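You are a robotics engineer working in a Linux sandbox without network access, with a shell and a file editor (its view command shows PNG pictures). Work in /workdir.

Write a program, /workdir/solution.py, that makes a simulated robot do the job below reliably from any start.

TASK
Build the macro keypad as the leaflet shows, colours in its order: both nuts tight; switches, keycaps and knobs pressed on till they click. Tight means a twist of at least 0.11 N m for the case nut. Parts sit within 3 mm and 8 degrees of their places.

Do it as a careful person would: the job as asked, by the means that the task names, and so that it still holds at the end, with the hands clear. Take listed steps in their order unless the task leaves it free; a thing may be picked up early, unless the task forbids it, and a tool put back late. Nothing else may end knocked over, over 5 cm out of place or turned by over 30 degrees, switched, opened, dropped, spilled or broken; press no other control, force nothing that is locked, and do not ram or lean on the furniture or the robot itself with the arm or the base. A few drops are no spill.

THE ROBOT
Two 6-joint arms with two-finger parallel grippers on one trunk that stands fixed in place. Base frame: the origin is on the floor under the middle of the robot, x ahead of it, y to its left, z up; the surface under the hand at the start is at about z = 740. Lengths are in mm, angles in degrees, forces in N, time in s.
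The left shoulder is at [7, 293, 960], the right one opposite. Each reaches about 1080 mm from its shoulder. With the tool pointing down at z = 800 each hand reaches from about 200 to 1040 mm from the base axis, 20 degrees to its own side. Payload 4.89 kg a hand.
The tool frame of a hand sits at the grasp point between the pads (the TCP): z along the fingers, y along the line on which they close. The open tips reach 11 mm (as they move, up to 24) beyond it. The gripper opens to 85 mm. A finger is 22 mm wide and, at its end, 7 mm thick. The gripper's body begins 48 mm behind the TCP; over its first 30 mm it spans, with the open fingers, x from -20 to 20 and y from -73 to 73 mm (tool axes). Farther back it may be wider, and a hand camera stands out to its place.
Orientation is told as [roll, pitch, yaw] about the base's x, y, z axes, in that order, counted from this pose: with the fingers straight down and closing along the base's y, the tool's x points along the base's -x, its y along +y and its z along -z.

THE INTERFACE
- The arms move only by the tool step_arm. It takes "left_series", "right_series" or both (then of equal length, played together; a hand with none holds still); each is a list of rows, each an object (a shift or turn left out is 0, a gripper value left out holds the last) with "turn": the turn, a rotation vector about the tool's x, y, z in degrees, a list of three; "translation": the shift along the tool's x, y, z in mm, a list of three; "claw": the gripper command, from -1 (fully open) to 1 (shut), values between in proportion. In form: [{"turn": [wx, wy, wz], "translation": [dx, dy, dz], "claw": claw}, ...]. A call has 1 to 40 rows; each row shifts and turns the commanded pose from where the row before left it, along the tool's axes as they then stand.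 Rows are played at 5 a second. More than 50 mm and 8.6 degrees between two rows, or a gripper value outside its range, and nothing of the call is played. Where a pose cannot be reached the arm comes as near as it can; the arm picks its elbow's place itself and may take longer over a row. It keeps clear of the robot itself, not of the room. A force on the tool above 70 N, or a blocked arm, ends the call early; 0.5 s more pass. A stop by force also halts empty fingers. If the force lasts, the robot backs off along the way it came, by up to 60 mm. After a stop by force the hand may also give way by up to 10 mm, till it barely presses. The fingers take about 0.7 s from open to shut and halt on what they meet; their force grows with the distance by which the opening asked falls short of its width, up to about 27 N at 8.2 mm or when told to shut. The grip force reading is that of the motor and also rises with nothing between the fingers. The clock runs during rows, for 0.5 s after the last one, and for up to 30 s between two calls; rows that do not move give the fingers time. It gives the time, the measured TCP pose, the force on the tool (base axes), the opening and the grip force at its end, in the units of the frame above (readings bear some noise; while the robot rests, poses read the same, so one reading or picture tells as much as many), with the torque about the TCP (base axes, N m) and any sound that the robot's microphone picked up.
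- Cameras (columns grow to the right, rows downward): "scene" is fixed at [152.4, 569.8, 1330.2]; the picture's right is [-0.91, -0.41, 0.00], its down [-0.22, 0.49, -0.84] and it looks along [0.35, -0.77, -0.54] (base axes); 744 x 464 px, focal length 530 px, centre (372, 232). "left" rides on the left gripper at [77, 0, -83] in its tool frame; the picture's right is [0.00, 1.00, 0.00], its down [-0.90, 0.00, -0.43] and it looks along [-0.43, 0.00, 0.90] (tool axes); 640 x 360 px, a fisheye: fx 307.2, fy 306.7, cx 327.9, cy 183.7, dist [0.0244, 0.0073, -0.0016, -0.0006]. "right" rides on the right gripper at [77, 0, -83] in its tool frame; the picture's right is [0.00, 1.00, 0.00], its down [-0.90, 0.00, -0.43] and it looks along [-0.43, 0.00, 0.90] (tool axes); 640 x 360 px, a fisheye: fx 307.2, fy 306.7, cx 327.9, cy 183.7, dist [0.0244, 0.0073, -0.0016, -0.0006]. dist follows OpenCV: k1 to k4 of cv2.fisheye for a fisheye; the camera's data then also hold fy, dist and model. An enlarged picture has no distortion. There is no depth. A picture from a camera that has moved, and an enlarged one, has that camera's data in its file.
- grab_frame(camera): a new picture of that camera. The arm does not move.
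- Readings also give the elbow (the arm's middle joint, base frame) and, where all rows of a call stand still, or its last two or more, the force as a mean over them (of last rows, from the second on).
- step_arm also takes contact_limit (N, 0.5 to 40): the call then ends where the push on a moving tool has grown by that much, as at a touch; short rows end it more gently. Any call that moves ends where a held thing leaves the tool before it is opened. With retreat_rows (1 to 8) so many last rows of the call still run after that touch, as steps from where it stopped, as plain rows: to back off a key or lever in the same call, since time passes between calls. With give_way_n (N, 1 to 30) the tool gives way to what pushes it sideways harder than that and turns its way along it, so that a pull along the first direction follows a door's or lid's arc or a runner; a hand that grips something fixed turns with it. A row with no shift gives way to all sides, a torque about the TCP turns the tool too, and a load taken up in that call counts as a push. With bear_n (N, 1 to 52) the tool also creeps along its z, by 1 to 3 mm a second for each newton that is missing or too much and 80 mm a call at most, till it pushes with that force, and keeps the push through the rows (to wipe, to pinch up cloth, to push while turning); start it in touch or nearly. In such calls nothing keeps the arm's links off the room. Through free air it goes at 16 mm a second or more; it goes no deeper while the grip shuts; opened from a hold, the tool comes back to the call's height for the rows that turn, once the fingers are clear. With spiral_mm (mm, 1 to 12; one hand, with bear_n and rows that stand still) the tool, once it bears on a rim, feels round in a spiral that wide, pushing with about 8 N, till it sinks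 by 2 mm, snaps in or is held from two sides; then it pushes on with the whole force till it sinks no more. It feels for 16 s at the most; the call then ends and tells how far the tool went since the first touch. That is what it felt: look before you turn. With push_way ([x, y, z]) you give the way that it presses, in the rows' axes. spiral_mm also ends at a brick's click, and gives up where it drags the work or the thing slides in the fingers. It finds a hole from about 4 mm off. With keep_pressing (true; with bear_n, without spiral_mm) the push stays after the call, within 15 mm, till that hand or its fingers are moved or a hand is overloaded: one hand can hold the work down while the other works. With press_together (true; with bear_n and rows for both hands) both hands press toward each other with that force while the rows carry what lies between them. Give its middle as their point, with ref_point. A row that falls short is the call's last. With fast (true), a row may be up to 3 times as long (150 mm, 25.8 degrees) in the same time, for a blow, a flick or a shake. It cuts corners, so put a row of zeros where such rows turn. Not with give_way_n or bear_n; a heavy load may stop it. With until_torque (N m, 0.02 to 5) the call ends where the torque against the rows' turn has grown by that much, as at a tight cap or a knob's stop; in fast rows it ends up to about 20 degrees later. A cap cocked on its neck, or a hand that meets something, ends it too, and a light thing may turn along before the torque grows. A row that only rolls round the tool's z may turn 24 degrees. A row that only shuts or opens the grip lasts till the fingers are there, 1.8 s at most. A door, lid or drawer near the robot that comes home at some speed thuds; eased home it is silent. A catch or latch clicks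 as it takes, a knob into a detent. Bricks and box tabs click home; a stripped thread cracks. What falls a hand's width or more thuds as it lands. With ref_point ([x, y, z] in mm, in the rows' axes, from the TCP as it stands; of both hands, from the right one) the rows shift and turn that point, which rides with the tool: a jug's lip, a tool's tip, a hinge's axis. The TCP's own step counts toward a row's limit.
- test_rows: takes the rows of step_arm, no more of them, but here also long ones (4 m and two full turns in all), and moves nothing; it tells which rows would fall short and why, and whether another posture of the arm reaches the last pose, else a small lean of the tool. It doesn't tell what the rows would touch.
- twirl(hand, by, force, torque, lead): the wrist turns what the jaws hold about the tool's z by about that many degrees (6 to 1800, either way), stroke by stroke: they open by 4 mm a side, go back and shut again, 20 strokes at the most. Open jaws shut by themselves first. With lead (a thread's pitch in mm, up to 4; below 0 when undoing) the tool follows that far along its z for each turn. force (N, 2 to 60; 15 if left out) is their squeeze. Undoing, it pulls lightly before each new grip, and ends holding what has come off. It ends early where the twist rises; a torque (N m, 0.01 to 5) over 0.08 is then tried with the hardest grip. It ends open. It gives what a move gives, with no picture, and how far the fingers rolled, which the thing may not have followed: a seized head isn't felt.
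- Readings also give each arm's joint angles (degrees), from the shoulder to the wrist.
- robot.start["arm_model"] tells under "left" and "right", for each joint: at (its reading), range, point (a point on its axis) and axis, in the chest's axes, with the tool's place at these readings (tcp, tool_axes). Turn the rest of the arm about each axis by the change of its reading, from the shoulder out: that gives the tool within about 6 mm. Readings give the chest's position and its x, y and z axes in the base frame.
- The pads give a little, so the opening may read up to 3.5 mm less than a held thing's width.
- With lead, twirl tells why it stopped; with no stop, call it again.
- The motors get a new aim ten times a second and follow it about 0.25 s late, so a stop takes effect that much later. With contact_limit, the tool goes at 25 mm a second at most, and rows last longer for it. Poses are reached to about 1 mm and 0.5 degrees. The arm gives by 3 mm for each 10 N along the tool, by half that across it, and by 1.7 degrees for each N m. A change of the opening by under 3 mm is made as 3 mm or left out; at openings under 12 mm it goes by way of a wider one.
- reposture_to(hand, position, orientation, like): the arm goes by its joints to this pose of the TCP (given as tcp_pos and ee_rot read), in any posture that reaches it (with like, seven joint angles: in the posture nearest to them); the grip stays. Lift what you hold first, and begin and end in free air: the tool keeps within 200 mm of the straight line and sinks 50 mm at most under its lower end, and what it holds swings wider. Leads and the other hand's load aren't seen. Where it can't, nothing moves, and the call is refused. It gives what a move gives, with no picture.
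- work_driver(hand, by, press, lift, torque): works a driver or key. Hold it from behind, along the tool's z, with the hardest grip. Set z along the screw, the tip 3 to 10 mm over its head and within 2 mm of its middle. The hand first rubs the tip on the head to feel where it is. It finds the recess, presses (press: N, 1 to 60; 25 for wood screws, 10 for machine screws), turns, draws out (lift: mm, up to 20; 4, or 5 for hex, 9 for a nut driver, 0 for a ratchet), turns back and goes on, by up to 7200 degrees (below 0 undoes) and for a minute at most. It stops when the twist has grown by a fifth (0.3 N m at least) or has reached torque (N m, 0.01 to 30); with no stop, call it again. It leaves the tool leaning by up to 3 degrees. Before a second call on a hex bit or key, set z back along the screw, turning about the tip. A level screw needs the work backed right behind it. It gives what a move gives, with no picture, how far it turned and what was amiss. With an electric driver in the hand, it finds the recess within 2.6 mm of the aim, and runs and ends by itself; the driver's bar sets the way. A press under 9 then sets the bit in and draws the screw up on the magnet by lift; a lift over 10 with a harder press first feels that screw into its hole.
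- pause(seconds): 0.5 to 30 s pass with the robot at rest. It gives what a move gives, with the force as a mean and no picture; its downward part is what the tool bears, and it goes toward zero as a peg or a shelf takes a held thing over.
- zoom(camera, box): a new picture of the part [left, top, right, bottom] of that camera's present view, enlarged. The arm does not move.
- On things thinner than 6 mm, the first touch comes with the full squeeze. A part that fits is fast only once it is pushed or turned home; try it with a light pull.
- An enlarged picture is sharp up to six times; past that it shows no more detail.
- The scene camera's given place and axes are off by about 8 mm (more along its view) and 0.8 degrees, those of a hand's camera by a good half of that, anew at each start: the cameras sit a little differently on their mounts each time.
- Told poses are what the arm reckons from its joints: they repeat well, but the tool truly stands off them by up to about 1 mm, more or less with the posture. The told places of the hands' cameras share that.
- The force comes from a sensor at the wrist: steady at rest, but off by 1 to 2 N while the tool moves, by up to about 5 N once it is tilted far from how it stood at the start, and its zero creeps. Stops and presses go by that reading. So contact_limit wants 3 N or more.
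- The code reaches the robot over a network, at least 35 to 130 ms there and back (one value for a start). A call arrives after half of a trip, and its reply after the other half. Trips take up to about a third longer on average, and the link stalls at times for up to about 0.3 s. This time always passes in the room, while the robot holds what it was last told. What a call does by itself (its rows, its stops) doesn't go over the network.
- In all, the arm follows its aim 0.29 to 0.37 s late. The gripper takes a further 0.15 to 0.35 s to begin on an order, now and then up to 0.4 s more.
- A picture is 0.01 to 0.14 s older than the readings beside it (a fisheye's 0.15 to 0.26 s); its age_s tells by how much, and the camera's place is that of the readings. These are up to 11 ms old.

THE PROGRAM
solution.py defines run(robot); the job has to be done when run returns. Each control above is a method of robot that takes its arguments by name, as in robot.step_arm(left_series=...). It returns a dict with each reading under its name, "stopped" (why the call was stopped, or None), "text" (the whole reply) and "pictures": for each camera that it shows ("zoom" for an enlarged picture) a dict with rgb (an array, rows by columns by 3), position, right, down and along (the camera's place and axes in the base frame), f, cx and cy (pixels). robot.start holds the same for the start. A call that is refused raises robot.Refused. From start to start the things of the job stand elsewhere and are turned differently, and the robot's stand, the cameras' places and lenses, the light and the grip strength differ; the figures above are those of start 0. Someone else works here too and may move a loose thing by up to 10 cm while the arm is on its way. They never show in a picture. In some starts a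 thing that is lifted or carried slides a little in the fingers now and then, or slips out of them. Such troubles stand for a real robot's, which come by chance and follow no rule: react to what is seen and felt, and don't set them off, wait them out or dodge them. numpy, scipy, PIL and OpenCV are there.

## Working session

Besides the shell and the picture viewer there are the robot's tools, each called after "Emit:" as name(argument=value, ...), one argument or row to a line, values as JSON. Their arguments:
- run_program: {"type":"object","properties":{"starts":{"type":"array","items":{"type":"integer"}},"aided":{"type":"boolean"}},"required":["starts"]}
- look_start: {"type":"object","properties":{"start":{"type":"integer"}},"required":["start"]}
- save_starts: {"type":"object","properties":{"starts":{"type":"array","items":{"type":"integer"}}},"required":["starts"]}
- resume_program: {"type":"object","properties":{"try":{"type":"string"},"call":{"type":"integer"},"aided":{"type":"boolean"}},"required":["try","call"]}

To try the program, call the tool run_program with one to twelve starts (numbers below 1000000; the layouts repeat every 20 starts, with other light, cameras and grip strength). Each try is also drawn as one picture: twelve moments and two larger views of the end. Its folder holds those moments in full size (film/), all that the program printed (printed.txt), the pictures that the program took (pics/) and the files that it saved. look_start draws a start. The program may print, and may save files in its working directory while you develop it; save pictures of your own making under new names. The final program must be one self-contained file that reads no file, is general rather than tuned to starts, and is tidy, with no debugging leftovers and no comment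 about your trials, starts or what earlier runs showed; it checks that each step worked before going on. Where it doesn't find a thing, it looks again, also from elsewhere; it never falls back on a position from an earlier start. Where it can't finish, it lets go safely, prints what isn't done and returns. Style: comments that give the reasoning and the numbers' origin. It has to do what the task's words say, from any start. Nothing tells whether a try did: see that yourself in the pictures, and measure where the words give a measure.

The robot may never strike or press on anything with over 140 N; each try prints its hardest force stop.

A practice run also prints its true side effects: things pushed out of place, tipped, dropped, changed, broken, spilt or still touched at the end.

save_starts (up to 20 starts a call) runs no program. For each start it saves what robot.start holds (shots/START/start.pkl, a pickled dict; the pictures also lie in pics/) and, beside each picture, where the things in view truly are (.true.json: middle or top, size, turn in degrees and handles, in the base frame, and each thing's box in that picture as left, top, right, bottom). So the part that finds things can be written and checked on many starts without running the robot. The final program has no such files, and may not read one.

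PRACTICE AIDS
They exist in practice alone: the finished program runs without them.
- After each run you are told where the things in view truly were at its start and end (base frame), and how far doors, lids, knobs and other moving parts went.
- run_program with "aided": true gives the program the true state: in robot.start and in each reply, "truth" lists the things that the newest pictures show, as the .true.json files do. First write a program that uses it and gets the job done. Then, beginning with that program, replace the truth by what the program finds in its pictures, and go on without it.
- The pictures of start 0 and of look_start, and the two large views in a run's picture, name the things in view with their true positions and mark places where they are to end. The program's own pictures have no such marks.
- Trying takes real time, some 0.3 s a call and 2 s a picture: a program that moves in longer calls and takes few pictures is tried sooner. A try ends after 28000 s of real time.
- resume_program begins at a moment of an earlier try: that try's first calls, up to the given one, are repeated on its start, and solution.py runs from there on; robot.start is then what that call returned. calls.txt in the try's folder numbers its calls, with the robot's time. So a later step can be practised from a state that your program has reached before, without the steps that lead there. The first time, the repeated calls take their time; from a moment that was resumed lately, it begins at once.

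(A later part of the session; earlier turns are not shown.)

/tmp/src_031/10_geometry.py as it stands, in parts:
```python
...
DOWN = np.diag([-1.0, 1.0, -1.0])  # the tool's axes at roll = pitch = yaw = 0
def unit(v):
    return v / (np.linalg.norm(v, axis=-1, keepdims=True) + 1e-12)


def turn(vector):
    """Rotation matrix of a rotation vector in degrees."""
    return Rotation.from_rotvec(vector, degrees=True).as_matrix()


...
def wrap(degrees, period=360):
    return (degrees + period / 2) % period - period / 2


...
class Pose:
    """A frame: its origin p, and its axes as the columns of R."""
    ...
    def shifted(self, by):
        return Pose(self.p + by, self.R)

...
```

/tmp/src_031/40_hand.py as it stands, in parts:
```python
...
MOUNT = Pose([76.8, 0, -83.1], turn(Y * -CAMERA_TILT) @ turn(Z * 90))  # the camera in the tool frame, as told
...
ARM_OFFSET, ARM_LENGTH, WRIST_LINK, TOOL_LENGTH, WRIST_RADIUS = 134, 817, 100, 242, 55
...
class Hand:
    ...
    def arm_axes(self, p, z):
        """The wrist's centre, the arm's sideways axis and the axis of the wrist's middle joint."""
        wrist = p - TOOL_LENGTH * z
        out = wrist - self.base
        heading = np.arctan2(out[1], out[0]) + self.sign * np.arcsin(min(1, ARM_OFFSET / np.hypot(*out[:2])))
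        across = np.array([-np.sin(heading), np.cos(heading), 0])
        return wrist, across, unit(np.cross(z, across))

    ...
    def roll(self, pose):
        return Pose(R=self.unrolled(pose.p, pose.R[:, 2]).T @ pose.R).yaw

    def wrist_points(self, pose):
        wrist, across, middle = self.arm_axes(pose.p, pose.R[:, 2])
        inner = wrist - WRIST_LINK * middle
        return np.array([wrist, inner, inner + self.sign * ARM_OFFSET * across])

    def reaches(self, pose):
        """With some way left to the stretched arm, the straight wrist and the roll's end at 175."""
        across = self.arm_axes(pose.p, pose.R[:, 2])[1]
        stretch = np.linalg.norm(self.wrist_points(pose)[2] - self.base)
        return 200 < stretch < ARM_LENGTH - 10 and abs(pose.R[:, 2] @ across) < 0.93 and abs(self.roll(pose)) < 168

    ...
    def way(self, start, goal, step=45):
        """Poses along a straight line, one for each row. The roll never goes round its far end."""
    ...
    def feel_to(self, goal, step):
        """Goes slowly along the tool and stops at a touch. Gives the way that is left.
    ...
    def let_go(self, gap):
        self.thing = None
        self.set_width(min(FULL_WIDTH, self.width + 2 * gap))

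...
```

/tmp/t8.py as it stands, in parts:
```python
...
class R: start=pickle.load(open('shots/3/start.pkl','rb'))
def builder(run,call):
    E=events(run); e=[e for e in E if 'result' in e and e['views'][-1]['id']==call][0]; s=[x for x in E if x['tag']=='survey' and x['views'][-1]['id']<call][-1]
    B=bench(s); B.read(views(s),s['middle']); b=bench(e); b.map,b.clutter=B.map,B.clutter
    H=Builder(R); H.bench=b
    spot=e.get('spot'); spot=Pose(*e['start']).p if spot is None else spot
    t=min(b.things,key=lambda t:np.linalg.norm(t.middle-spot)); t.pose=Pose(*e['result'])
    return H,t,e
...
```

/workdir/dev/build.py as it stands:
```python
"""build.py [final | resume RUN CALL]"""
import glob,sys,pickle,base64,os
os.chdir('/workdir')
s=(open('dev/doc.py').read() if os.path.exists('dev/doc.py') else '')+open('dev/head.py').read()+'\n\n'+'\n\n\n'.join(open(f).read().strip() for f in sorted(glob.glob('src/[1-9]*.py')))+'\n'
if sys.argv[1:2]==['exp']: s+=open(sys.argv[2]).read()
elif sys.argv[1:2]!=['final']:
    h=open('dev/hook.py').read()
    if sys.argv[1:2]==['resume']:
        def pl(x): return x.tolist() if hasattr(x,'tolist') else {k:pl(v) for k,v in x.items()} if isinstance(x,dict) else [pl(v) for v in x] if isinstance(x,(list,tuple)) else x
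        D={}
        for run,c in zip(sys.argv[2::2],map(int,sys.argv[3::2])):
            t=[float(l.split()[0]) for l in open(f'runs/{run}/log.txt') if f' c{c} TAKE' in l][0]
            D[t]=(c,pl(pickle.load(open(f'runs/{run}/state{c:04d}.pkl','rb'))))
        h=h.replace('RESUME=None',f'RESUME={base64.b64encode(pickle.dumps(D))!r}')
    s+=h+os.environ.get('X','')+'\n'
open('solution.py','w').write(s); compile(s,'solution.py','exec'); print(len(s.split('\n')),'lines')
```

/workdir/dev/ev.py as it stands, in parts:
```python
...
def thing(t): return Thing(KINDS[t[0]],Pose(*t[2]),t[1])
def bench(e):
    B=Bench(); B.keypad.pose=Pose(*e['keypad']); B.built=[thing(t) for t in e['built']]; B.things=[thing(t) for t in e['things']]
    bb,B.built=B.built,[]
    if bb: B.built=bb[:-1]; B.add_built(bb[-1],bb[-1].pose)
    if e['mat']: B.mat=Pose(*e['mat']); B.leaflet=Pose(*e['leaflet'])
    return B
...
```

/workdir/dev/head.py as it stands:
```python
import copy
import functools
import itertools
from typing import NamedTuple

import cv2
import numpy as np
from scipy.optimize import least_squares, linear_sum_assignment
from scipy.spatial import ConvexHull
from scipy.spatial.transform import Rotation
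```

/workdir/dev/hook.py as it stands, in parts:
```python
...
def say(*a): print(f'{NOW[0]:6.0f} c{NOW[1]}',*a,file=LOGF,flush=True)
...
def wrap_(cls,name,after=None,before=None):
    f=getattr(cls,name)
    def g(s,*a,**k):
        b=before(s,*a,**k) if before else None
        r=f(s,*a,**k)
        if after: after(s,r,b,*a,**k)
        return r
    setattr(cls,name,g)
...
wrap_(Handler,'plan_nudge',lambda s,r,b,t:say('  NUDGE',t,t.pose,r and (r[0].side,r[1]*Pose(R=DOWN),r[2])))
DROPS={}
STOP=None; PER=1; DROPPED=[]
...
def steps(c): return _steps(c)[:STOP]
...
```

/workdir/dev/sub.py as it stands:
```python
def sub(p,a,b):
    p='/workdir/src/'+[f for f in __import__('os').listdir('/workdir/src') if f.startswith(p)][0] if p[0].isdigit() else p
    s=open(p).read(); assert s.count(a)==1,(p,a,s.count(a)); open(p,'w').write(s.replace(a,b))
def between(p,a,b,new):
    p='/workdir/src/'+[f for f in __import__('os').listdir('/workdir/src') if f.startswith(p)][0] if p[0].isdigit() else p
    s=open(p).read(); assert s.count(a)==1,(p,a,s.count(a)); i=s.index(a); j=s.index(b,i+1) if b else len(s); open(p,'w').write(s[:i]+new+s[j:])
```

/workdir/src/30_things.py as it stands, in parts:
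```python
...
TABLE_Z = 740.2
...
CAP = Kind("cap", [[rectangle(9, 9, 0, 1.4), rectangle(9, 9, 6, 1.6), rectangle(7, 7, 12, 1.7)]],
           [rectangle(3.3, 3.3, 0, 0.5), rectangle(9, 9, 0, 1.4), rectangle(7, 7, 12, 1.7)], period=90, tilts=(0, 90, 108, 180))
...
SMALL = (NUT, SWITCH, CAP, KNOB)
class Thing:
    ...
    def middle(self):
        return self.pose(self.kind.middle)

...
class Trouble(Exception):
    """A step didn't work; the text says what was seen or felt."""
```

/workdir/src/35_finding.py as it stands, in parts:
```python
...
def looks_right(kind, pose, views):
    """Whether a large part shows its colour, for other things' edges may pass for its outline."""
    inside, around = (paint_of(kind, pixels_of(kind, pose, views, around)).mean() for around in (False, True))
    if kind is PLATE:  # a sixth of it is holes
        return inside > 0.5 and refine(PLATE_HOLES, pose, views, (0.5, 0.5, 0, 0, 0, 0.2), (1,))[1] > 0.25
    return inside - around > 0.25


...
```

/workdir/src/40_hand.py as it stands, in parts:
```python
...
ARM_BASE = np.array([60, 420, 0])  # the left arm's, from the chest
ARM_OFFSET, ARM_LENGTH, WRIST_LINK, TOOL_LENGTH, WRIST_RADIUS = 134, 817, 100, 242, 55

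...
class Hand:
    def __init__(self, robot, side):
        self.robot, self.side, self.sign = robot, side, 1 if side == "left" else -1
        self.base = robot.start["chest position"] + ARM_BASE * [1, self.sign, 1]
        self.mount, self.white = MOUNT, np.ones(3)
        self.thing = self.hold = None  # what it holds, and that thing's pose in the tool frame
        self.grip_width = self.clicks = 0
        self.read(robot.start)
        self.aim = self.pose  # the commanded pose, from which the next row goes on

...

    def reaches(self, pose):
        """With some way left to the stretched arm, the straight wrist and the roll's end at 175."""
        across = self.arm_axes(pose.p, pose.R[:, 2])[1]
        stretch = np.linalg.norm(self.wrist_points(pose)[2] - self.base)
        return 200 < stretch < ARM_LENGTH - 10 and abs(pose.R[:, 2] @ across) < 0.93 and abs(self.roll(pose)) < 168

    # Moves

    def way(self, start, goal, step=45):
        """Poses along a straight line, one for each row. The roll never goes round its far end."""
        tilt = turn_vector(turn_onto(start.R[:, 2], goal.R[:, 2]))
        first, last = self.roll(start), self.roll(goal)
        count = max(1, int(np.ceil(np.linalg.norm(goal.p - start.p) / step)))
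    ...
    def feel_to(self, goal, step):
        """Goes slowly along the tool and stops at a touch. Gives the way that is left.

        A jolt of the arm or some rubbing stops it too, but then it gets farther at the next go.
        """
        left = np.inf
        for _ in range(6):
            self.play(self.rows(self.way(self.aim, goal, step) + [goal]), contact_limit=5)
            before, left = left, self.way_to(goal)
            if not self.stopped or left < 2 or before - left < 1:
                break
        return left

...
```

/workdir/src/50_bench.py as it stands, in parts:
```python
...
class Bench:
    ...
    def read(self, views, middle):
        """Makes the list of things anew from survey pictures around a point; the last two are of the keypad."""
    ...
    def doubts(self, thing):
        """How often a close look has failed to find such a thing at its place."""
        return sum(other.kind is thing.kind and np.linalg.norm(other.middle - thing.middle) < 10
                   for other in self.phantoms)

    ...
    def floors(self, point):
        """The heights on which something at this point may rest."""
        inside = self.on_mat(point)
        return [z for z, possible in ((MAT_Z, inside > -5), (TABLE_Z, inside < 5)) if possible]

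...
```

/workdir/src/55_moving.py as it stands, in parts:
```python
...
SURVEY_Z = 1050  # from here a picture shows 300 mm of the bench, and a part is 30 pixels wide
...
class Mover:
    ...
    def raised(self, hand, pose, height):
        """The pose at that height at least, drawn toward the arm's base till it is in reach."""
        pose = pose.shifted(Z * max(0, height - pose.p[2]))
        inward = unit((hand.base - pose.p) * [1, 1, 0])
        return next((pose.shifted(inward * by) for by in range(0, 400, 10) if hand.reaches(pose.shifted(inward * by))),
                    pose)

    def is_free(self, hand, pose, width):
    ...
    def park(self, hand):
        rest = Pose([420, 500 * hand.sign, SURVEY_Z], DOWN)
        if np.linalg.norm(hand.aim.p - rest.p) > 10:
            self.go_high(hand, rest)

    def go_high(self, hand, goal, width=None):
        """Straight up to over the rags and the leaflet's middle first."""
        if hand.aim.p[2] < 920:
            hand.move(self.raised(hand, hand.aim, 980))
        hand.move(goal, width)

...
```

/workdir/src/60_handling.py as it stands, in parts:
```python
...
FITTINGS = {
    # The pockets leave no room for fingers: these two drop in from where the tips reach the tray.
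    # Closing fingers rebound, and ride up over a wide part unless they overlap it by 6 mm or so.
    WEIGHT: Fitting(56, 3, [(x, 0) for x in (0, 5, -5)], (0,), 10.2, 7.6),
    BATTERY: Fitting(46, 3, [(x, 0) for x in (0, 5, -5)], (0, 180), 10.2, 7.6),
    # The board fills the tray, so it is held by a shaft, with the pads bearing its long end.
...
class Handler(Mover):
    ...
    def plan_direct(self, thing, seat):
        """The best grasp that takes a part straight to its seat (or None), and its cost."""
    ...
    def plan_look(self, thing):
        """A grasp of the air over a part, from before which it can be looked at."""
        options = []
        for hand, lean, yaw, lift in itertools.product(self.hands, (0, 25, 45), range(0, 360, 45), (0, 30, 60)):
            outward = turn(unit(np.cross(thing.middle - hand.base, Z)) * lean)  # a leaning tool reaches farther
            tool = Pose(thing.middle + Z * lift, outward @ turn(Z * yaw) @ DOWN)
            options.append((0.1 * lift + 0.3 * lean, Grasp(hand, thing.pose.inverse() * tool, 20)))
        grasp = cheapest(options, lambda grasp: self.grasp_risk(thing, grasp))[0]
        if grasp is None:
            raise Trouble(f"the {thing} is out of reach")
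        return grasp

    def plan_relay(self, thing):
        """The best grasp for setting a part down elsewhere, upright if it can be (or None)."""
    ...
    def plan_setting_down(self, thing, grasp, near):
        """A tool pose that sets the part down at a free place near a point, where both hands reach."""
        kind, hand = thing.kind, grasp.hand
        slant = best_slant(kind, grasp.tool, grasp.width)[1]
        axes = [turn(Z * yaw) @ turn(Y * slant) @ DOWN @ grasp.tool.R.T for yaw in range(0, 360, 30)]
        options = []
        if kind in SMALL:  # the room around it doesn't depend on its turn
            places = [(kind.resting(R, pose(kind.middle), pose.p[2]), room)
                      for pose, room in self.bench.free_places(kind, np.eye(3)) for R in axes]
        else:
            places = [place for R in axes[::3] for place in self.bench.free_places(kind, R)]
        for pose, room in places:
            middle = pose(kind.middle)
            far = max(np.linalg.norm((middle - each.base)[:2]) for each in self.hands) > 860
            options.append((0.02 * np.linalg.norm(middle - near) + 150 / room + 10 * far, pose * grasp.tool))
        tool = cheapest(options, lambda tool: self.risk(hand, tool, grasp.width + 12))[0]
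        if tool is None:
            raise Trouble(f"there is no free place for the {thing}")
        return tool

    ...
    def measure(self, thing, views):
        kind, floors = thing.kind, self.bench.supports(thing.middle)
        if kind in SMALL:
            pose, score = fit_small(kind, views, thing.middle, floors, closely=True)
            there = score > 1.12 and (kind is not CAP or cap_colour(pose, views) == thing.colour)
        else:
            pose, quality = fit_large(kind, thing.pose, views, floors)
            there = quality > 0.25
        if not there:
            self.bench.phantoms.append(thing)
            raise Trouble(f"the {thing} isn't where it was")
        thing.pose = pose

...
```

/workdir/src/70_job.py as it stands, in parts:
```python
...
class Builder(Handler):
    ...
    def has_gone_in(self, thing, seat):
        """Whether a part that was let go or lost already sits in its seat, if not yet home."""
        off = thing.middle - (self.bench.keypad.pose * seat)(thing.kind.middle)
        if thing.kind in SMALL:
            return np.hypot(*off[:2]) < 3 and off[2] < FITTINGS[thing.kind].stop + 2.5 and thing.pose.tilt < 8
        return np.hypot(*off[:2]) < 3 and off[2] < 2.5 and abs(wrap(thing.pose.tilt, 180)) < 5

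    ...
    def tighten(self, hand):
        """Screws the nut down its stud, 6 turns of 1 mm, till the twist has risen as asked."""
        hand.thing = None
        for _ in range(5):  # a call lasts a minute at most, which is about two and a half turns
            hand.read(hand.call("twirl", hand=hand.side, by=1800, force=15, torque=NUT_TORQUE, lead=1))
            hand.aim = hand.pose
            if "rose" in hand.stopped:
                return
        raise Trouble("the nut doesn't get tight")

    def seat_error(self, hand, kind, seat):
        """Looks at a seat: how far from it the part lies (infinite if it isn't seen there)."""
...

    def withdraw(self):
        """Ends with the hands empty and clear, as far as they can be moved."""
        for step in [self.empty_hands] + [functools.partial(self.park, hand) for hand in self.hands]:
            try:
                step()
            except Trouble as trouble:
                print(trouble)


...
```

```bash
cd /workdir; cat > /tmp/e.py <<'E'
exec(open('dev/sub.py').read())
sub('40','''        self.mount, self.white = MOUNT, np.ones(3)
''','''        self.rest = Pose(REST * [1, self.sign, 1], DOWN)
        self.mount, self.white = MOUNT, np.ones(3)
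''')
sub('40','''ARM_OFFSET, ARM_LENGTH,''','''REST = np.array([420, 500, 1050])  # where the left hand waits while the other works
ARM_OFFSET, ARM_LENGTH,''')
between('40','    def reaches(self, pose):','    # Moves','''    def reaches(self, pose):
        """With some way left to each limit.

        These are the arm's own base (met at a stretch of 140), the stretched arm, the straight
        wrist, the roll's end at 175, and the other hand as it waits.
        """
        across = self.arm_axes(pose.p, pose.R[:, 2])[1]
        stretch = np.linalg.norm(self.wrist_points(pose)[2] - self.base)
        return (160 < stretch < ARM_LENGTH - 10 and abs(pose.R[:, 2] @ across) < 0.93 and abs(self.roll(pose)) < 168
                and np.linalg.norm(pose.p[:2] - self.rest.p[:2] * [1, -1]) > 240)

''')
sub('40','''        left = np.inf
        for _ in range(6):
''','''        if np.linalg.norm(goal.p - self.pose.p) > 30 * step:
            raise Trouble(f"the {self.side} arm didn't get to where it was sent")
        left = np.inf
        for _ in range(6):
''')
sub('55','''        """The pose at that height at least, drawn toward the arm's base till it is in reach."""
        pose = pose.shifted(Z * max(0, height - pose.p[2]))
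        inward = unit((hand.base - pose.p) * [1, 1, 0])
        return next((pose.shifted(inward * by) for by in range(0, 400, 10) if hand.reaches(pose.shifted(inward * by))),
                    pose)
''','''        """The pose at that height at least, moved toward the arm's base or away till it is in reach."""
        pose = pose.shifted(Z * max(0, height - pose.p[2]))
        inward = unit((hand.base - pose.p) * [1, 1, 0])
        moved = (pose.shifted(inward * by) for by in sorted(range(-100, 400, 10), key=abs))
        return next(filter(hand.reaches, moved), pose)
''')
sub('55','''        rest = Pose([420, 500 * hand.sign, SURVEY_Z], DOWN)
        if np.linalg.norm(hand.aim.p - rest.p) > 10:
            self.go_high(hand, rest)
''','''        if np.linalg.norm(hand.aim.p - hand.rest.p) > 10:
            self.go_high(hand, hand.rest)
''')
sub('60','''(0, 25, 45), range(0, 360, 45), (0, 30, 60)):''','''(0, 25, 45, -25), range(0, 360, 45), (0, 30, 60)):''')
sub('60','''0.1 * lift + 0.3 * lean,''','''0.1 * lift + 0.3 * abs(lean),''')
sub('60','''            there = quality > 0.25
''','''            there = quality > 0.45 - 0.1 * min(2, self.bench.doubts(thing))  # less if a new survey insists
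''')
sub('35','''    return inside - around > 0.25
''','''    return inside > max(0.38, around + 0.25)
''')
sub('70','''        if thing.kind in SMALL:
            return np.hypot(*off[:2]) < 3 and off[2] < FITTINGS''','''        askew = abs(wrap(thing.pose.yaw - self.bench.keypad.pose.yaw, 90))
        if thing.kind is CAP and (askew > 7 or askew > 4 and self.plan_direct(thing, seat)[0]):
            return False  # it sits on its stem at any turn, so it is better taken off again
        if thing.kind in SMALL:
            return np.hypot(*off[:2]) < 3 and off[2] < FITTINGS''')
sub('70','''            if "rose" in hand.stopped:
                return
''','''            if "rose" in hand.stopped:
                return
            if "nothing" in hand.stopped:
                raise Trouble("the nut has come off its stud")
''')
sub('70','''    def withdraw(self):
        """Ends with the hands empty and clear, as far as they can be moved."""
        for step in [self.empty_hands] + [functools.partial(self.park, hand) for hand in self.hands]:
''','''    def abandon(self, hand):
        """Lowers what couldn't be brought to a free place onto whatever is under it, and parks."""
        if hand.thing:
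            height = (hand.pose * hand.hold)(hand.thing.kind.points)[:, 2].min() - TABLE_Z
            hand.feel_to(hand.aim.shifted(-Z * height), 10)
            hand.let_go(6)
        self.park(hand)

    def withdraw(self):
        """Ends with the hands empty and clear, as far as they can be moved."""
        for step in [self.empty_hands] + [functools.partial(self.abandon, hand) for hand in self.hands]:
''')
s=open('dev/hook.py').read()
s=s.replace("DROPS={}","""def _fo(s,r,b,poses,width=None):
    d=np.linalg.norm(s.pose.p-poses[-1].p)
    if d>4: say('   SHORT',s.side,round(d),poses[-1].p.round(),s.pose.p.round())
wrap_(Hand,'follow',_fo)
DROPS={}""",1)
open('dev/hook.py','w').write(s)
E
python /tmp/e.py; python dev/build.py; cat /tmp/t8.py | head -30; cat src/10_geometry.py | sed -n 1,75p
```

```text
2195 lines
import sys; sys.argv=['x']; exec(open('dev/ev.py').read())
class R: start=pickle.load(open('shots/3/start.pkl','rb'))
def builder(run,call):
    E=events(run); e=[e for e in E if 'result' in e and e['views'][-1]['id']==call][0]; s=[x for x in E if x['tag']=='survey' and x['views'][-1]['id']<call][-1]
    B=bench(s); B.read(views(s),s['middle']); b=bench(e); b.map,b.clutter=B.map,B.clutter
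    H=Builder(R); H.bench=b
    spot=e.get('spot'); spot=Pose(*e['start']).p if spot is None else spot
    t=min(b.things,key=lambda t:np.linalg.norm(t.middle-spot)); t.pose=Pose(*e['result'])
    return H,t,e
if __name__=='__main__':
  for run,call in (('031_start34',1010),('031_start35',1004),('031_start37',155),('031_start51',797)):
    H,t,e=builder(run,call); seat=H.bench.keypad.pose*Pose(H.steps[len(H.bench.built)][1])
    print(run,t,t.pose,t.middle,'seat',seat)
    for k in range(2):
        t0=time.time(); r=H.plan_nudge(t); print('   ',r and (r[0].side,r[1]*Pose(R=DOWN),'tips',r[1].p[2]-tip_depth(0),r[2]),round(time.time()-t0,1))
        if r: H.misses.append((r[1].shifted(-3*unit(r[2])),t.middle))
  for run,call in (('031_start34',178),('031_start35',118)):
    H,t,e=builder(run,call); t.pose=right_way_up(t.kind,t.pose,views(e)); print(t,t.pose)
    for k in range(2):
        t0=time.time(); g=H.plan_relay(t); tool=H.plan_setting_down(t,g,t.middle); p=tool*g.tool.inverse(); print('  ',g.hand.side,t.pose*g.tool*Pose(R=DOWN),g.width,'->',tool*Pose(R=DOWN),p,round(time.time()-t0,1))
        R_=turn(unit(np.cross(Z,p.R[:,2]))*(90-p.tilt))@p.R; t.pose=t.kind.resting(R_,p(t.kind.middle),H.bench.floors(p.p)[0])
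# ---------------------------------------------------------------------------------------------
# Geometry. Lengths in mm, angles in degrees.
# ---------------------------------------------------------------------------------------------

X, Y, Z = np.eye(3)
DOWN = np.diag([-1.0, 1.0, -1.0])  # the tool's axes at roll = pitch = yaw = 0


def unit(v):
    return v / (np.linalg.norm(v, axis=-1, keepdims=True) + 1e-12)


def turn(vector):
    """Rotation matrix of a rotation vector in degrees."""
    return Rotation.from_rotvec(vector, degrees=True).as_matrix()


def turn_vector(matrix):
    return Rotation.from_matrix(matrix).as_rotvec(degrees=True)


def angle(a, b):
    return float(np.degrees(np.arctan2(np.linalg.norm(np.cross(a, b)), a @ b)))


def turn_onto(a, b):
    """The shortest rotation that takes direction a to direction b."""
    return turn(unit(np.cross(a, b)) * angle(a, b))


def wrap(degrees, period=360):
    return (degrees + period / 2) % period - period / 2


def cheapest(options, extra):
    """Of (cost, option) pairs the cheapest, once extra(option) is added to each, and its cost."""
    best, least = None, np.inf
    for cost, option in sorted(options, key=lambda pair: pair[0]):
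        if cost >= least:
            break
        cost += extra(option)
        if cost < least:
            best, least = option, cost
    return best, least


class Pose:
    """A frame: its origin p, and its axes as the columns of R."""

    def __init__(self, p=(0, 0, 0), R=np.eye(3)):
        self.p, self.R = np.array(p, float), np.array(R, float)

    def __call__(self, points):
        return np.asarray(points, float) @ self.R.T + self.p

    def __mul__(self, other):
        return Pose(self(other.p), self.R @ other.R)

    def inverse(self):
        return Pose(-self.R.T @ self.p, self.R.T)

    def shifted(self, by):
        return Pose(self.p + by, self.R)

    def back(self, by):
        """Drawn back along its own z."""
        return self.shifted(-by * self.R[:, 2])

    def turned(self, rotation, about):
        return Pose(about + rotation @ (self.p - about), rotation @ self.R)

    @property
    def tilt(self):
        return angle(self.R[:, 2], Z)
```

```bash
cd /workdir; export OMP_NUM_THREADS=1 OPENBLAS_NUM_THREADS=1; cat > /tmp/cov.py <<'E'
__name__='x'
exec(open('/tmp/t8.py').read())
H,t,e=builder('035_start54',360)
B=H.bench; B.things=[]; B.clutter[:]=-50; B.leaflet=B.leaflet.shifted([2000,0,0])
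seat=Pose(H.steps[14][1])
print('     ',' '.join(f'{y:4d}' for y in range(500,-651,-100)))
for x in (1040,980,920,860,440,380,320,280,240):
    row=[]
    for y in range(500,-651,-100):
        t=Thing(CAP,Pose([x,y,B.floors(np.array([x,y,0.]))[0]],turn(Z*20)),'yellow'); B.things=[t]
        g=H.plan_direct(t,seat)[0]; c='D'
        if g is None: g=H.plan_relay(t); c='r'
        row.append('   -' if g is None else '  '+c+g.hand.side[0].upper())
    print(f'{x:5d}',' '.join(row),flush=True)
E
time python /tmp/cov.py
```

```text
       500  400  300  200  100    0 -100 -200 -300 -400 -500 -600
 1040   rL   rL   rL   rL    -    -   rR   rR   rR   rR   rR   rR
  980   rL   rL   rL   rL   rL   rR   rR   rR   rR   rR   rR   rR
  920   DL   DL   DL   DL   rL   rL   rR   DR   DR   DR   DR   DR
  860   DL   DL   DL   DL   DL   DL   DR   DR   DR   DR   DR   DR
  440   DL   DL   DL   DL   DL   DL   DR   DR   DR   DR   DR   DR
  380   DL   DL   DL   DL   DL   DL   DR   DR   DR   DR   DR   DR
  320   rL   rL   DL   DL   DL   DL   DL   DR   DR   rR   rR   DR
  280   rL   rL   DR   DL   DL   DL   DL   DR   DL   rR   rR   DR
  240   rL   rL   DR   DL   DL   DL   DL   DR   DL   rR   rR   rR
real	1m41.699s
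user	1m40.768s
sys	0m0.551s
```

```bash
cd /workdir; cat > /tmp/e.py <<'E'
exec(open('dev/sub.py').read())
between('40','    def reaches(self, pose):','    # Moves','''    def reaches(self, pose):
        """With some way left to each limit.

        These are the arm's own base (met at a stretch of 140), the stretched arm, the straight
        wrist, the roll's end at 175, and the other hand as it waits.
        """
        across = self.arm_axes(pose.p, pose.R[:, 2])[1]
        stretch = np.linalg.norm(self.wrist_points(pose)[2] - self.base)
        return (160 < stretch < ARM_LENGTH - 10 and abs(pose.R[:, 2] @ across) < 0.93 and abs(self.roll(pose)) < 168
                and self.sign * pose.p[1] > -SHARED_Y)

''')
sub('40','''ARM_OFFSET, ARM_LENGTH,''','''SHARED_Y = 265  # how far a hand may cross to the other's side; the camera then passes the waiting hand
ARM_OFFSET, ARM_LENGTH,''')
sub('60','''            far = max(np.linalg.norm((middle - each.base)[:2]) for each in self.hands) > 860
''','''            far = max(np.linalg.norm((middle - each.base)[:2]) for each in self.hands) > 860
            far |= abs(middle[1]) > SHARED_Y - 30
''')
E
python /tmp/e.py; cat > /tmp/probe.py <<'E'
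def run(robot):
    b=Builder(robot); out=open('probe.txt','w')
    for hand in b.hands: b.park(hand)
    hand=b.hands[0]
    for x,y in ((260,-264),(330,-264),(420,-264),(540,-264),(260,-150),(260,0),(260,300),(340,420)):
        res=[]
        for yaw,lean in ((0,0),(90,0),(-90,0),(-170,0),(-90,50),(90,50),(0,50)):
            goal=Pose([x,y,765],turn(Z*yaw)@turn(Y*lean)@DOWN)
            if not hand.reaches(goal): res.append('-'); continue
            keep=hand.aim
            up=b.raised(hand,goal,980)
            rows=hand.rows(hand.way(hand.aim,up,100)+hand.way(up,goal,50)); hand.aim=keep
            try: o=robot.test_rows(left_series=rows); t=o['text']
            except robot.Refused as e: t='REF '+str(e)
            res.append('ok' if t.startswith('every') else f'[{yaw},{lean},{len(rows)}: '+t.replace('\n',' | ')[28:130]+']')
        print(x,y,*res,file=out,flush=True)
E
python dev/build.py exp /tmp/probe.py
```

```text
2074 lines
```

Emit:
run_program(
  starts=[14],
)

```text
start 14: the program ran to its end; ended at 8 s after 44 calls; force stops 0; side effects: none; picture: runs/037_start14/film.png
truly, at the start (base frame, mm): brass weight middle [714.0, 84.0, 753.0], turned -140.0 degrees; battery pack middle [775.0, 228.0, 753.0], turned -48.0 degrees; circuit board middle [754.0, -102.0, 768.0], turned -71.0 degrees; switch plate middle [779.0, -97.0, 752.0], turned -90.0 degrees; case nut middle [711.0, -276.0, 756.0], turned 99.0 degrees; case nut middle [876.0, -357.0, 748.0], turned 10.0 degrees; keypad switch middle [421.0, 230.0, 749.0], turned 160.0 degrees; keypad switch middle [393.0, 113.0, 749.0], turned 131.0 degrees; keypad switch middle [601.0, 76.0, 757.0], turned -178.0 degrees; keypad switch middle [532.0, 113.0, 757.0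], turned 50.0 degrees; keypad switch middle [505.0, 29.0, 748.0], turned 95.0 degrees; keypad switch middle [529.0, 195.0, 757.0], turned -127.0 degrees; red blank keycap middle [476.0, -287.0, 746.0], turned -21.0 degrees; orange blank keycap middle [504.0, -385.0, 746.0], turned -102.0 degrees; yellow blank keycap middle [378.0, -412.0, 746.0], turned -4.0 degrees; green blank keycap middle [533.0, -289.0, 754.0], turned 64.0 degrees
truly, at the end (base frame, mm): brass weight middle [714.0, 84.0, 753.0], turned -140.0 degrees; battery pack middle [775.0, 228.0, 753.0], turned -48.0 degrees; circuit board middle [754.0, -102.0, 768.0], turned -71.0 degrees; switch plate middle [779.0, -97.0, 752.0], turned -90.0 degrees; case nut middle [711.0, -276.0, 756.0], turned 99.0 degrees; case nut middle [876.0, -357.0, 748.0], turned 10.0 degrees; keypad switch middle [421.0, 230.0, 749.0], turned 160.0 degrees; keypad switch middle [393.0, 113.0, 749.0], turned 131.0 degrees; keypad switch middle [601.0, 76.0, 757.0], turned -178.0 degrees; keypad switch middle [532.0, 113.0, 757.0], turned 50.0 degrees; keypad switch middle [505.0, 29.0, 748.0], turned 95.0 degrees; keypad switch middle [529.0, 195.0, 757.0], turned -127.0 degrees; red blank keycap middle [476.0, -287.0, 746.0], turned -21.0 degrees; orange blank keycap middle [504.0, -385.0, 746.0], turned -102.0 degrees; yellow blank keycap middle [378.0, -412.0, 746.0], turned -4.0 degrees; green blank keycap middle [533.0, -289.0, 754.0], turned 64.0 degrees
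```

```bash
cd /workdir; cat runs/037_start14/probe.txt
```

```text
260 -264 [0,0,13: row 8, 9, 10, 11, 12, 13 (row 8: the arm would meet the other arm; short by 12.0 mm and 1.0 degrees; a] [90,0,23: row 18, 19, 20, 21, 22, 23 (row 18: the arm would meet the other arm; short by 26.0 mm and 5.0 degrees] [-90,0,21: row 16, 17, 18, 19, 20, 21 (row 16: the arm would meet the other arm; short by 29.0 mm and 1.0 degrees] [-170,0,31: row 28, 29, 30, 31 (row 28: the arm would meet the other arm; short by 22.0 mm and 0.0 degrees; anothe] - [90,50,22: row 17, 18, 19, 20, 21, 22 (row 17: the arm would meet the other arm; short by 6.0 mm and 1.0 degrees;] ok
330 -264 ok ok ok ok - ok ok
420 -264 ok ok ok ok - ok ok
540 -264 ok ok ok ok - ok -
260 -150 ok ok ok ok [-90,50,23: row 22, 23 (row 22: the arm would meet the other arm; short by 23.0 mm and 0.0 degrees; no clear postu] ok ok
260 0 ok ok ok ok ok ok ok
260 300 - - - - ok - ok
340 420 - - - - ok ok ok
```

```bash
cd /workdir; cat > /tmp/e.py <<'E'
exec(open('dev/sub.py').read())
between('40','    def reaches(self, pose):','    # Moves','''    def reaches(self, pose):
        """With some way left to each limit.

        These are the arm's own base (met at a stretch of 140), the stretched arm, the straight
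        wrist, the roll's end at 175, and the other arm as it waits (met 255 from its base).
        """
        across = self.arm_axes(pose.p, pose.R[:, 2])[1]
        stretch = np.linalg.norm(self.wrist_points(pose)[2] - self.base)
        return (160 < stretch < ARM_LENGTH - 10 and abs(pose.R[:, 2] @ across) < 0.93 and abs(self.roll(pose)) < 168
                and self.sign * pose.p[1] > -SHARED_Y and np.linalg.norm(pose.p[:2] - self.base[:2] * [1, -1]) > 300)

''')
E
python /tmp/e.py; python dev/build.py; export OMP_NUM_THREADS=1; sed -i 's/for x in (1040,980,920,860,440,380,320,280,240)/for x in (320,260)/' /tmp/cov.py; python /tmp/cov.py
```

```text
2197 lines
       500  400  300  200  100    0 -100 -200 -300 -400 -500 -600
  320   rL   rL   DL   DL   DL   DL   DL   DR   DR   rR   rR   DR
  260   rL   rL   rL   DL   DL   DL   DL   DR   rR   rR   rR   rR
```

Emit:
run_program(
  starts=[74,20,21,22,25,27,32],
)

```text
start 74: the program ran to its end; ended at 1241 s after 520 calls; force stops 0; side effects: none; picture: runs/038_start74/film.png
truly, at the start (base frame, mm): brass weight middle [714.0, 84.0, 753.0], turned -140.0 degrees; battery pack middle [775.0, 228.0, 753.0], turned -48.0 degrees; circuit board middle [754.0, -102.0, 768.0], turned -71.0 degrees; switch plate middle [779.0, -97.0, 752.0], turned -90.0 degrees; case nut middle [711.0, -276.0, 756.0], turned 99.0 degrees; case nut middle [876.0, -357.0, 748.0], turned 10.0 degrees; keypad switch middle [421.0, 231.0, 749.0], turned 160.0 degrees; keypad switch middle [393.0, 113.0, 749.0], turned 131.0 degrees; keypad switch middle [601.0, 76.0, 757.0], turned -178.0 degrees; keypad switch middle [532.0, 113.0, 757.0], turned 50.0 degrees; keypad switch middle [505.0, 29.0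, 748.0], turned 95.0 degrees; keypad switch middle [529.0, 195.0, 757.0], turned -127.0 degrees; red blank keycap middle [476.0, -287.0, 746.0], turned -20.0 degrees; orange blank keycap middle [504.0, -385.0, 746.0], turned -102.0 degrees; yellow blank keycap middle [379.0, -412.0, 746.0], turned -4.0 degrees; green blank keycap middle [533.0, -289.0, 754.0], turned 64.0 degrees
truly, at the end (base frame, mm): brass weight middle [608.0, -50.0, 758.0], turned -90.0 degrees; battery pack middle [609.0, -140.0, 758.0], turned -89.0 degrees; circuit board middle [608.0, -95.0, 774.0], turned -89.0 degrees; switch plate middle [608.0, -95.0, 769.0], turned -89.0 degrees; case nut middle [615.0, 13.0, 781.0], turned 77.0 degrees; case nut middle [617.0, -203.0, 781.0], turned -15.0 degrees; keypad switch middle [608.0, -53.0, 774.0], turned 90.0 degrees; keypad switch middle [608.0, -91.0, 774.0], turned 90.0 degrees; keypad switch middle [607.0, -15.0, 774.0], turned -89.0 degrees; keypad switch middle [607.0, -34.0, 774.0], turned -90.0 degrees; keypad switch middle [608.0, -110.0, 774.0], turned 1.0 degrees; keypad switch middle [608.0, -72.0, 774.0], turned -179.0 degrees; red blank keycap middle [607.0, -15.0, 786.0], turned 90.0 degrees; orange blank keycap middle [607.0, -34.0, 786.0], turned 0.0 degrees; yellow blank keycap middle [608.0, -53.0, 786.0], turned -89.0 degrees; green blank keycap middle [608.0, -72.0, 786.0], turned 0.0 degrees
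blue cap, attempt 1: the fingers closed to 0 mm at the blue cap
built 20 sim 1241.3

start 20: the program ran to its end; ended at 1188 s after 497 calls; force stops 0; side effects: none; picture: runs/038_start20/film.png
truly, at the start (base frame, mm): brass weight middle [665.0, 50.0, 753.0], turned -179.0 degrees; battery pack middle [626.0, 184.0, 753.0], turned 60.0 degrees; circuit board middle [643.0, -76.0, 769.0], turned 83.0 degrees; switch plate middle [715.0, -122.0, 752.0], turned -83.0 degrees; case nut middle [668.0, -278.0, 756.0], turned 48.0 degrees; case nut middle [663.0, -326.0, 756.0], turned 76.0 degrees; keypad switch middle [360.0, -16.0, 749.0], turned 30.0 degrees; keypad switch middle [536.0, 211.0, 757.0], turned -81.0 degrees; keypad switch middle [362.0, 59.0, 749.0], turned 17.0 degrees; keypad switch middle [453.0, 93.0, 749.0], turned -82.0 degrees; keypad switch middle [483.0, 226.0, 757.0], turned 97.0 degrees; keypad switch middle [498.0, 47.0, 757.0], turned -9.0 degrees; red blank keycap middle [580.0, -354.0, 754.0], turned 129.0 degrees; orange blank keycap middle [512.0, -398.0, 754.0], turned -159.0 degrees; yellow blank keycap middle [456.0, -268.0, 750.0], turned -127.0 degrees; green blank keycap middle [471.0, -212.0, 754.0], turned -137.0 degrees
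truly, at the end (base frame, mm): brass weight middle [559.0, -52.0, 758.0], turned -90.0 degrees; battery pack middle [559.0, -142.0, 758.0], turned -89.0 degrees; circuit board middle [559.0, -97.0, 774.0], turned -90.0 degrees; switch plate middle [559.0, -97.0, 769.0], turned -90.0 degrees; case nut middle [567.0, -205.0, 781.0], turned 51.0 degrees; case nut middle [567.0, 11.0, 781.0], turned 52.0 degrees; keypad switch middle [559.0, -36.0, 774.0], turned -90.0 degrees; keypad switch middle [559.0, -113.0, 774.0], turned -179.0 degrees; keypad switch middle [559.0, -74.0, 774.0], turned -90.0 degrees; keypad switch middle [559.0, -55.0, 774.0], turned 179.0 degrees; keypad switch middle [559.0, -93.0, 774.0], turned 0.0 degrees; keypad switch middle [560.0, -17.0, 774.0], turned 90.0 degrees; red blank keycap middle [560.0, -17.0, 786.0], turned 180.0 degrees; orange blank keycap middle [559.0, -36.0, 786.0], turned 89.0 degrees; yellow blank keycap middle [559.0, -55.0, 786.0], turned 180.0 degrees; green blank keycap middle [559.0, -74.0, 786.0], turned 90.0 degrees
built 20 sim 1188.3

start 21: the program ran to its end; ended at 1346 s after 584 calls; force stops 0; side effects: none; picture: runs/038_start21/film.png
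truly, at the start (base frame, mm): brass weight middle [646.0, 117.0, 753.0], turned -56.0 degrees; battery pack middle [697.0, 309.0, 753.0], turned -45.0 degrees; circuit board middle [676.0, 210.0, 769.0], turned 96.0 degrees; switch plate middle [729.0, 3.0, 752.0], turned -90.0 degrees; case nut middle [647.0, -15.0, 756.0], turned 172.0 degrees; case nut middle [744.0, -232.0, 756.0], turned 95.0 degrees; keypad switch middle [582.0, 231.0, 757.0], turned -11.0 degrees; keypad switch middle [577.0, 276.0, 757.0], turned -101.0 degrees; keypad switch middle [481.0, 235.0, 757.0], turned -109.0 degrees; keypad switch middle [547.0, 189.0, 757.0], turned 118.0 degrees; keypad switch middle [421.0, 228.0, 749.0], turned -112.0 degrees; keypad switch middle [493.0, 288.0, 757.0], turned 14.0 degrees; red blank keycap middle [531.0, -191.0, 754.0], turned 148.0 degrees; orange blank keycap middle [509.0, -241.0, 754.0], turned 89.0 degrees; yellow blank keycap middle [557.0, -149.0, 754.0], turned -72.0 degrees; green blank keycap middle [462.0, -133.0, 751.0], turned -58.0 degrees
truly, at the end (base frame, mm): brass weight middle [559.0, 48.0, 758.0], turned -90.0 degrees; battery pack middle [558.0, -42.0, 758.0], turned -89.0 degrees; circuit board middle [559.0, 4.0, 774.0], turned -90.0 degrees; switch plate middle [420.0, 83.0, 744.0], turned -90.0 degrees; case nut middle [630.0, -57.0, 756.0], turned 176.0 degrees; case nut middle [744.0, -232.0, 756.0], turned 95.0 degrees; keypad switch middle [582.0, 231.0, 757.0], turned -11.0 degrees; keypad switch middle [577.0, 276.0, 757.0], turned -101.0 degrees; keypad switch middle [481.0, 235.0, 757.0], turned -109.0 degrees; keypad switch middle [547.0, 189.0, 757.0], turned 118.0 degrees; keypad switch middle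 [421.0, 228.0, 749.0], turned -112.0 degrees; keypad switch middle [493.0, 288.0, 757.0], turned 14.0 degrees; red blank keycap middle [531.0, -191.0, 754.0], turned 148.0 degrees; orange blank keycap middle [509.0, -241.0, 754.0], turned 89.0 degrees; yellow blank keycap middle [557.0, -149.0, 754.0], turned -73.0 degrees; green blank keycap middle [462.0, -133.0, 751.0], turned -58.0 degrees
plate, attempt 1: the fingers touched something on their way to the plate
plate, attempt 2: the plate doesn't go in
plate, attempt 3: there is no room to take or to push the green cap
plate, attempt 4: the plate isn't where it was
plate, attempt 5: the green cap isn't where it was
plate, attempt 6: the plate isn't where it was
plate, attempt 7: the green cap isn't where it was
plate, attempt 8: the plate isn't where it was
plate, attempt 9: the fingers closed to 0 mm at the green cap
plate, attempt 10: the fingers touched something on their way to the plate
Stopped because the fingers touched something on their way to the plate. Not built in: plate, nut, nut, switch, switch, switch, switch, switch, switch, red cap, orange cap, yellow cap, green cap, blue cap, white cap, knob, knob.
built 3 sim 1346.4

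start 22: the program ran to its end; ended at 1292 s after 555 calls; force stops 0; side effects: none; picture: runs/038_start22/film.png
truly, at the start (base frame, mm): brass weight middle [655.0, 101.0, 753.0], turned 74.0 degrees; battery pack middle [678.0, 197.0, 753.0], turned 86.0 degrees; circuit board middle [631.0, -110.0, 769.0], turned -88.0 degrees; switch plate middle [729.0, -97.0, 752.0], turned -90.0 degrees; case nut middle [634.0, -270.0, 756.0], turned 33.0 degrees; case nut middle [826.0, -381.0, 748.0], turned 176.0 degrees; keypad switch middle [383.0, -9.0, 749.0], turned 138.0 degrees; keypad switch middle [552.0, 222.0, 757.0], turned -93.0 degrees; keypad switch middle [475.0, 118.0, 757.0], turned 109.0 degrees; keypad switch middle [510.0, 89.0, 757.0], turned 100.0 degrees; keypad switch middle [428.0, 68.0, 749.0], turned -120.0 degrees; keypad switch middle [379.0, 155.0, 749.0], turned 135.0 degrees; red blank keycap middle [477.0, -179.0, 754.0], turned 79.0 degrees; orange blank keycap middle [482.0, -265.0, 754.0], turned -55.0 degrees; yellow blank keycap middle [495.0, -223.0, 754.0], turned -59.0 degrees; green blank keycap middle [461.0, -383.0, 750.0], turned 91.0 degrees
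truly, at the end (base frame, mm): brass weight middle [558.0, -51.0, 758.0], turned 90.0 degrees; battery pack middle [558.0, -141.0, 758.0], turned -90.0 degrees; circuit board middle [558.0, -96.0, 774.0], turned -90.0 degrees; switch plate middle [558.0, -96.0, 769.0], turned -90.0 degrees; case nut middle [566.0, 12.0, 781.0], turned 27.0 degrees; case nut middle [566.0, -204.0, 781.0], turned -145.0 degrees; keypad switch middle [558.0, -54.0, 774.0], turned 0.0 degrees; keypad switch middle [558.0, -92.0, 774.0], turned 180.0 degrees; keypad switch middle [558.0, -35.0, 774.0], turned -1.0 degrees; keypad switch middle [558.0, -16.0, 774.0], turned 180.0 degrees; keypad switch middle [558.0, -73.0, 774.0], turned 91.0 degrees; keypad switch middle [558.0, -111.0, 774.0], turned 90.0 degrees; red blank keycap middle [558.0, -16.0, 786.0], turned 0.0 degrees; orange blank keycap middle [558.0, -35.0, 786.0], turned 90.0 degrees; yellow blank keycap middle [558.0, -54.0, 786.0], turned 179.0 degrees; green blank keycap middle [558.0, -73.0, 786.0], turned 0.0 degrees
orange cap, attempt 1: the orange cap left the fingers
built 20 sim 1291.7

start 25: the program ran to its end; ended at 1606 s after 700 calls; force stops 0; side effects: none; picture: runs/038_start25/film.png
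truly, at the start (base frame, mm): brass weight middle [764.0, 277.0, 753.0], turned -154.0 degrees; battery pack middle [760.0, 393.0, 750.0], turned 91.0 degrees; circuit board middle [735.0, 164.0, 768.0], turned -83.0 degrees; switch plate middle [780.0, 81.0, 752.0], turned -86.0 degrees; case nut middle [675.0, -131.0, 756.0], turned 152.0 degrees; case nut middle [724.0, -256.0, 756.0], turned 85.0 degrees; keypad switch middle [536.0, 379.0, 757.0], turned -7.0 degrees; keypad switch middle [621.0, 231.0, 757.0], turned 174.0 degrees; keypad switch middle [611.0, 332.0, 757.0], turned -120.0 degrees; keypad switch middle [491.0, 325.0, 749.0], turned 50.0 degrees; keypad switch middle [425.0, 171.0, 749.0], turned 29.0 degrees; keypad switch middle [499.0, 148.0, 748.0], turned -152.0 degrees; red blank keycap middle [596.0, -229.0, 754.0], turned 169.0 degrees; orange blank keycap middle [536.0, -211.0, 754.0], turned 4.0 degrees; yellow blank keycap middle [626.0, -147.0, 754.0], turned -103.0 degrees; green blank keycap middle [507.0, -261.0, 746.0], turned -85.0 degrees
truly, at the end (base frame, mm): brass weight middle [609.0, 97.0, 758.0], turned -90.0 degrees; battery pack middle [610.0, 7.0, 758.0], turned -90.0 degrees; circuit board middle [610.0, 52.0, 774.0], turned -90.0 degrees; switch plate middle [610.0, 52.0, 769.0], turned -90.0 degrees; case nut middle [617.0, 160.0, 781.0], turned 145.0 degrees; case nut middle [618.0, -56.0, 781.0], turned 157.0 degrees; keypad switch middle [609.0, 132.0, 774.0], turned -90.0 degrees; keypad switch middle [609.0, 113.0, 774.0], turned 90.0 degrees; keypad switch middle [609.0, 75.0, 774.0], turned 90.0 degrees; keypad switch middle [609.0, 56.0, 774.0], turned -89.0 degrees; keypad switch middle [609.0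, 94.0, 774.0], turned -90.0 degrees; keypad switch middle [610.0, 37.0, 774.0], turned 90.0 degrees; red blank keycap middle [609.0, 132.0, 786.0], turned -90.0 degrees; orange blank keycap middle [609.0, 113.0, 786.0], turned -89.0 degrees; yellow blank keycap middle [609.0, 94.0, 786.0], turned -180.0 degrees; green blank keycap middle [609.0, 75.0, 786.0], turned 0.0 degrees
nut, attempt 1: the nut left the fingers
switch, attempt 1: no switch is to be seen
switch, attempt 2: no switch is to be seen
blue cap, attempt 1: the blue cap doesn't go in
built 20 sim 1605.9

start 27: the program ran to its end; ended at 1167 s after 506 calls; force stops 0; side effects: none; picture: runs/038_start27/film.png
truly, at the start (base frame, mm): brass weight middle [769.0, 61.0, 753.0], turned 109.0 degrees; battery pack middle [692.0, 350.0, 753.0], turned -25.0 degrees; circuit board middle [798.0, 85.0, 768.0], turned -92.0 degrees; switch plate middle [829.0, 53.0, 752.0], turned -90.0 degrees; case nut middle [723.0, -170.0, 756.0], turned 178.0 degrees; case nut middle [926.0, -207.0, 748.0], turned 152.0 degrees; keypad switch middle [529.0, 178.0, 749.0], turned 143.0 degrees; keypad switch middle [604.0, 373.0, 757.0], turned 106.0 degrees; keypad switch middle [666.0, 207.0, 757.0], turned -48.0 degrees; keypad switch middle [551.0, 219.0, 748.0], turned -92.0 degrees; keypad switch middle [578.0, 175.0, 757.0], turned -46.0 degrees; keypad switch middle [446.0, 278.0, 749.0], turned -32.0 degrees; red blank keycap middle [663.0, -221.0, 754.0], turned 20.0 degrees; orange blank keycap middle [578.0, -36.0, 754.0], turned -112.0 degrees; yellow blank keycap middle [671.0, -257.0, 754.0], turned -17.0 degrees; green blank keycap middle [592.0, -132.0, 754.0], turned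 -40.0 degrees
truly, at the end (base frame, mm): brass weight middle [658.0, 98.0, 758.0], turned 89.0 degrees; battery pack middle [659.0, 8.0, 758.0], turned -90.0 degrees; circuit board middle [659.0, 53.0, 774.0], turned -90.0 degrees; switch plate middle [658.0, 53.0, 769.0], turned -90.0 degrees; case nut middle [666.0, 161.0, 781.0], turned 169.0 degrees; case nut middle [667.0, -55.0, 781.0], turned 104.0 degrees; keypad switch middle [658.0, 76.0, 774.0], turned 90.0 degrees; keypad switch middle [658.0, 57.0, 774.0], turned 0.0 degrees; keypad switch middle [658.0, 114.0, 774.0], turned -180.0 degrees; keypad switch middle [658.0, 38.0, 774.0], turned -180.0 degrees; keypad switch middle [658.0, 95.0, 774.0], turned -90.0 degrees; keypad switch middle [658.0, 133.0, 774.0], turned -90.0 degrees; red blank keycap middle [658.0, 133.0, 786.0], turned 0.0 degrees; orange blank keycap middle [658.0, 114.0, 786.0], turned 180.0 degrees; yellow blank keycap middle [658.0, 95.0, 786.0], turned -90.0 degrees; green blank keycap middle [658.0, 76.0, 786.0], turned -90.0 degrees
built 20 sim 1166.9

start 32: the program ran to its end; ended at 1275 s after 533 calls; force stops 0; side effects: none; picture: runs/038_start32/film.png
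truly, at the start (base frame, mm): brass weight middle [804.0, 152.0, 753.0], turned -49.0 degrees; battery pack middle [785.0, 239.0, 753.0], turned 142.0 degrees; circuit board middle [841.0, 3.0, 768.0], turned -89.0 degrees; switch plate middle [879.0, -47.0, 752.0], turned -90.0 degrees; case nut middle [760.0, -230.0, 756.0], turned -100.0 degrees; case nut middle [967.0, -326.0, 748.0], turned 143.0 degrees; keypad switch middle [644.0, 50.0, 757.0], turned 44.0 degrees; keypad switch middle [480.0, 133.0, 749.0], turned 61.0 degrees; keypad switch middle [638.0, 129.0, 757.0], turned -31.0 degrees; keypad switch middle [629.0, 207.0, 757.0], turned -4.0 degrees; keypad switch middle [603.0, 241.0, 748.0], turned 1.0 degrees; keypad switch middle [542.0, 86.0, 749.0], turned 49.0 degrees; red blank keycap middle [647.0, -323.0, 754.0], turned -156.0 degrees; orange blank keycap middle [711.0, -232.0, 754.0], turned 32.0 degrees; yellow blank keycap middle [514.0, -374.0, 746.0], turned -85.0 degrees; green blank keycap middle [707.0, -334.0, 754.0], turned 112.0 degrees
truly, at the end (base frame, mm): brass weight middle [708.0, -2.0, 758.0], turned 90.0 degrees; battery pack middle [708.0, -92.0, 758.0], turned -90.0 degrees; circuit board middle [708.0, -47.0, 774.0], turned -90.0 degrees; switch plate middle [708.0, -47.0, 769.0], turned -90.0 degrees; case nut middle [717.0, 61.0, 781.0], turned -88.0 degrees; case nut middle [716.0, -155.0, 781.0], turned 154.0 degrees; keypad switch middle [708.0, 33.0, 774.0], turned 90.0 degrees; keypad switch middle [708.0, -24.0, 774.0], turned -90.0 degrees; keypad switch middle [708.0, 14.0, 774.0], turned 180.0 degrees; keypad switch middle [708.0, -43.0, 774.0], turned -91.0 degrees; keypad switch middle [708.0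, -62.0, 774.0], turned -90.0 degrees; keypad switch middle [708.0, -5.0, 774.0], turned -91.0 degrees; red blank keycap middle [708.0, 33.0, 786.0], turned -90.0 degrees; orange blank keycap middle [708.0, 14.0, 786.0], turned -90.0 degrees; yellow blank keycap middle [708.0, -5.0, 786.0], turned 180.0 degrees; green blank keycap middle [708.0, -24.0, 786.0], turned 0.0 degrees
built 20 sim 1274.8
```

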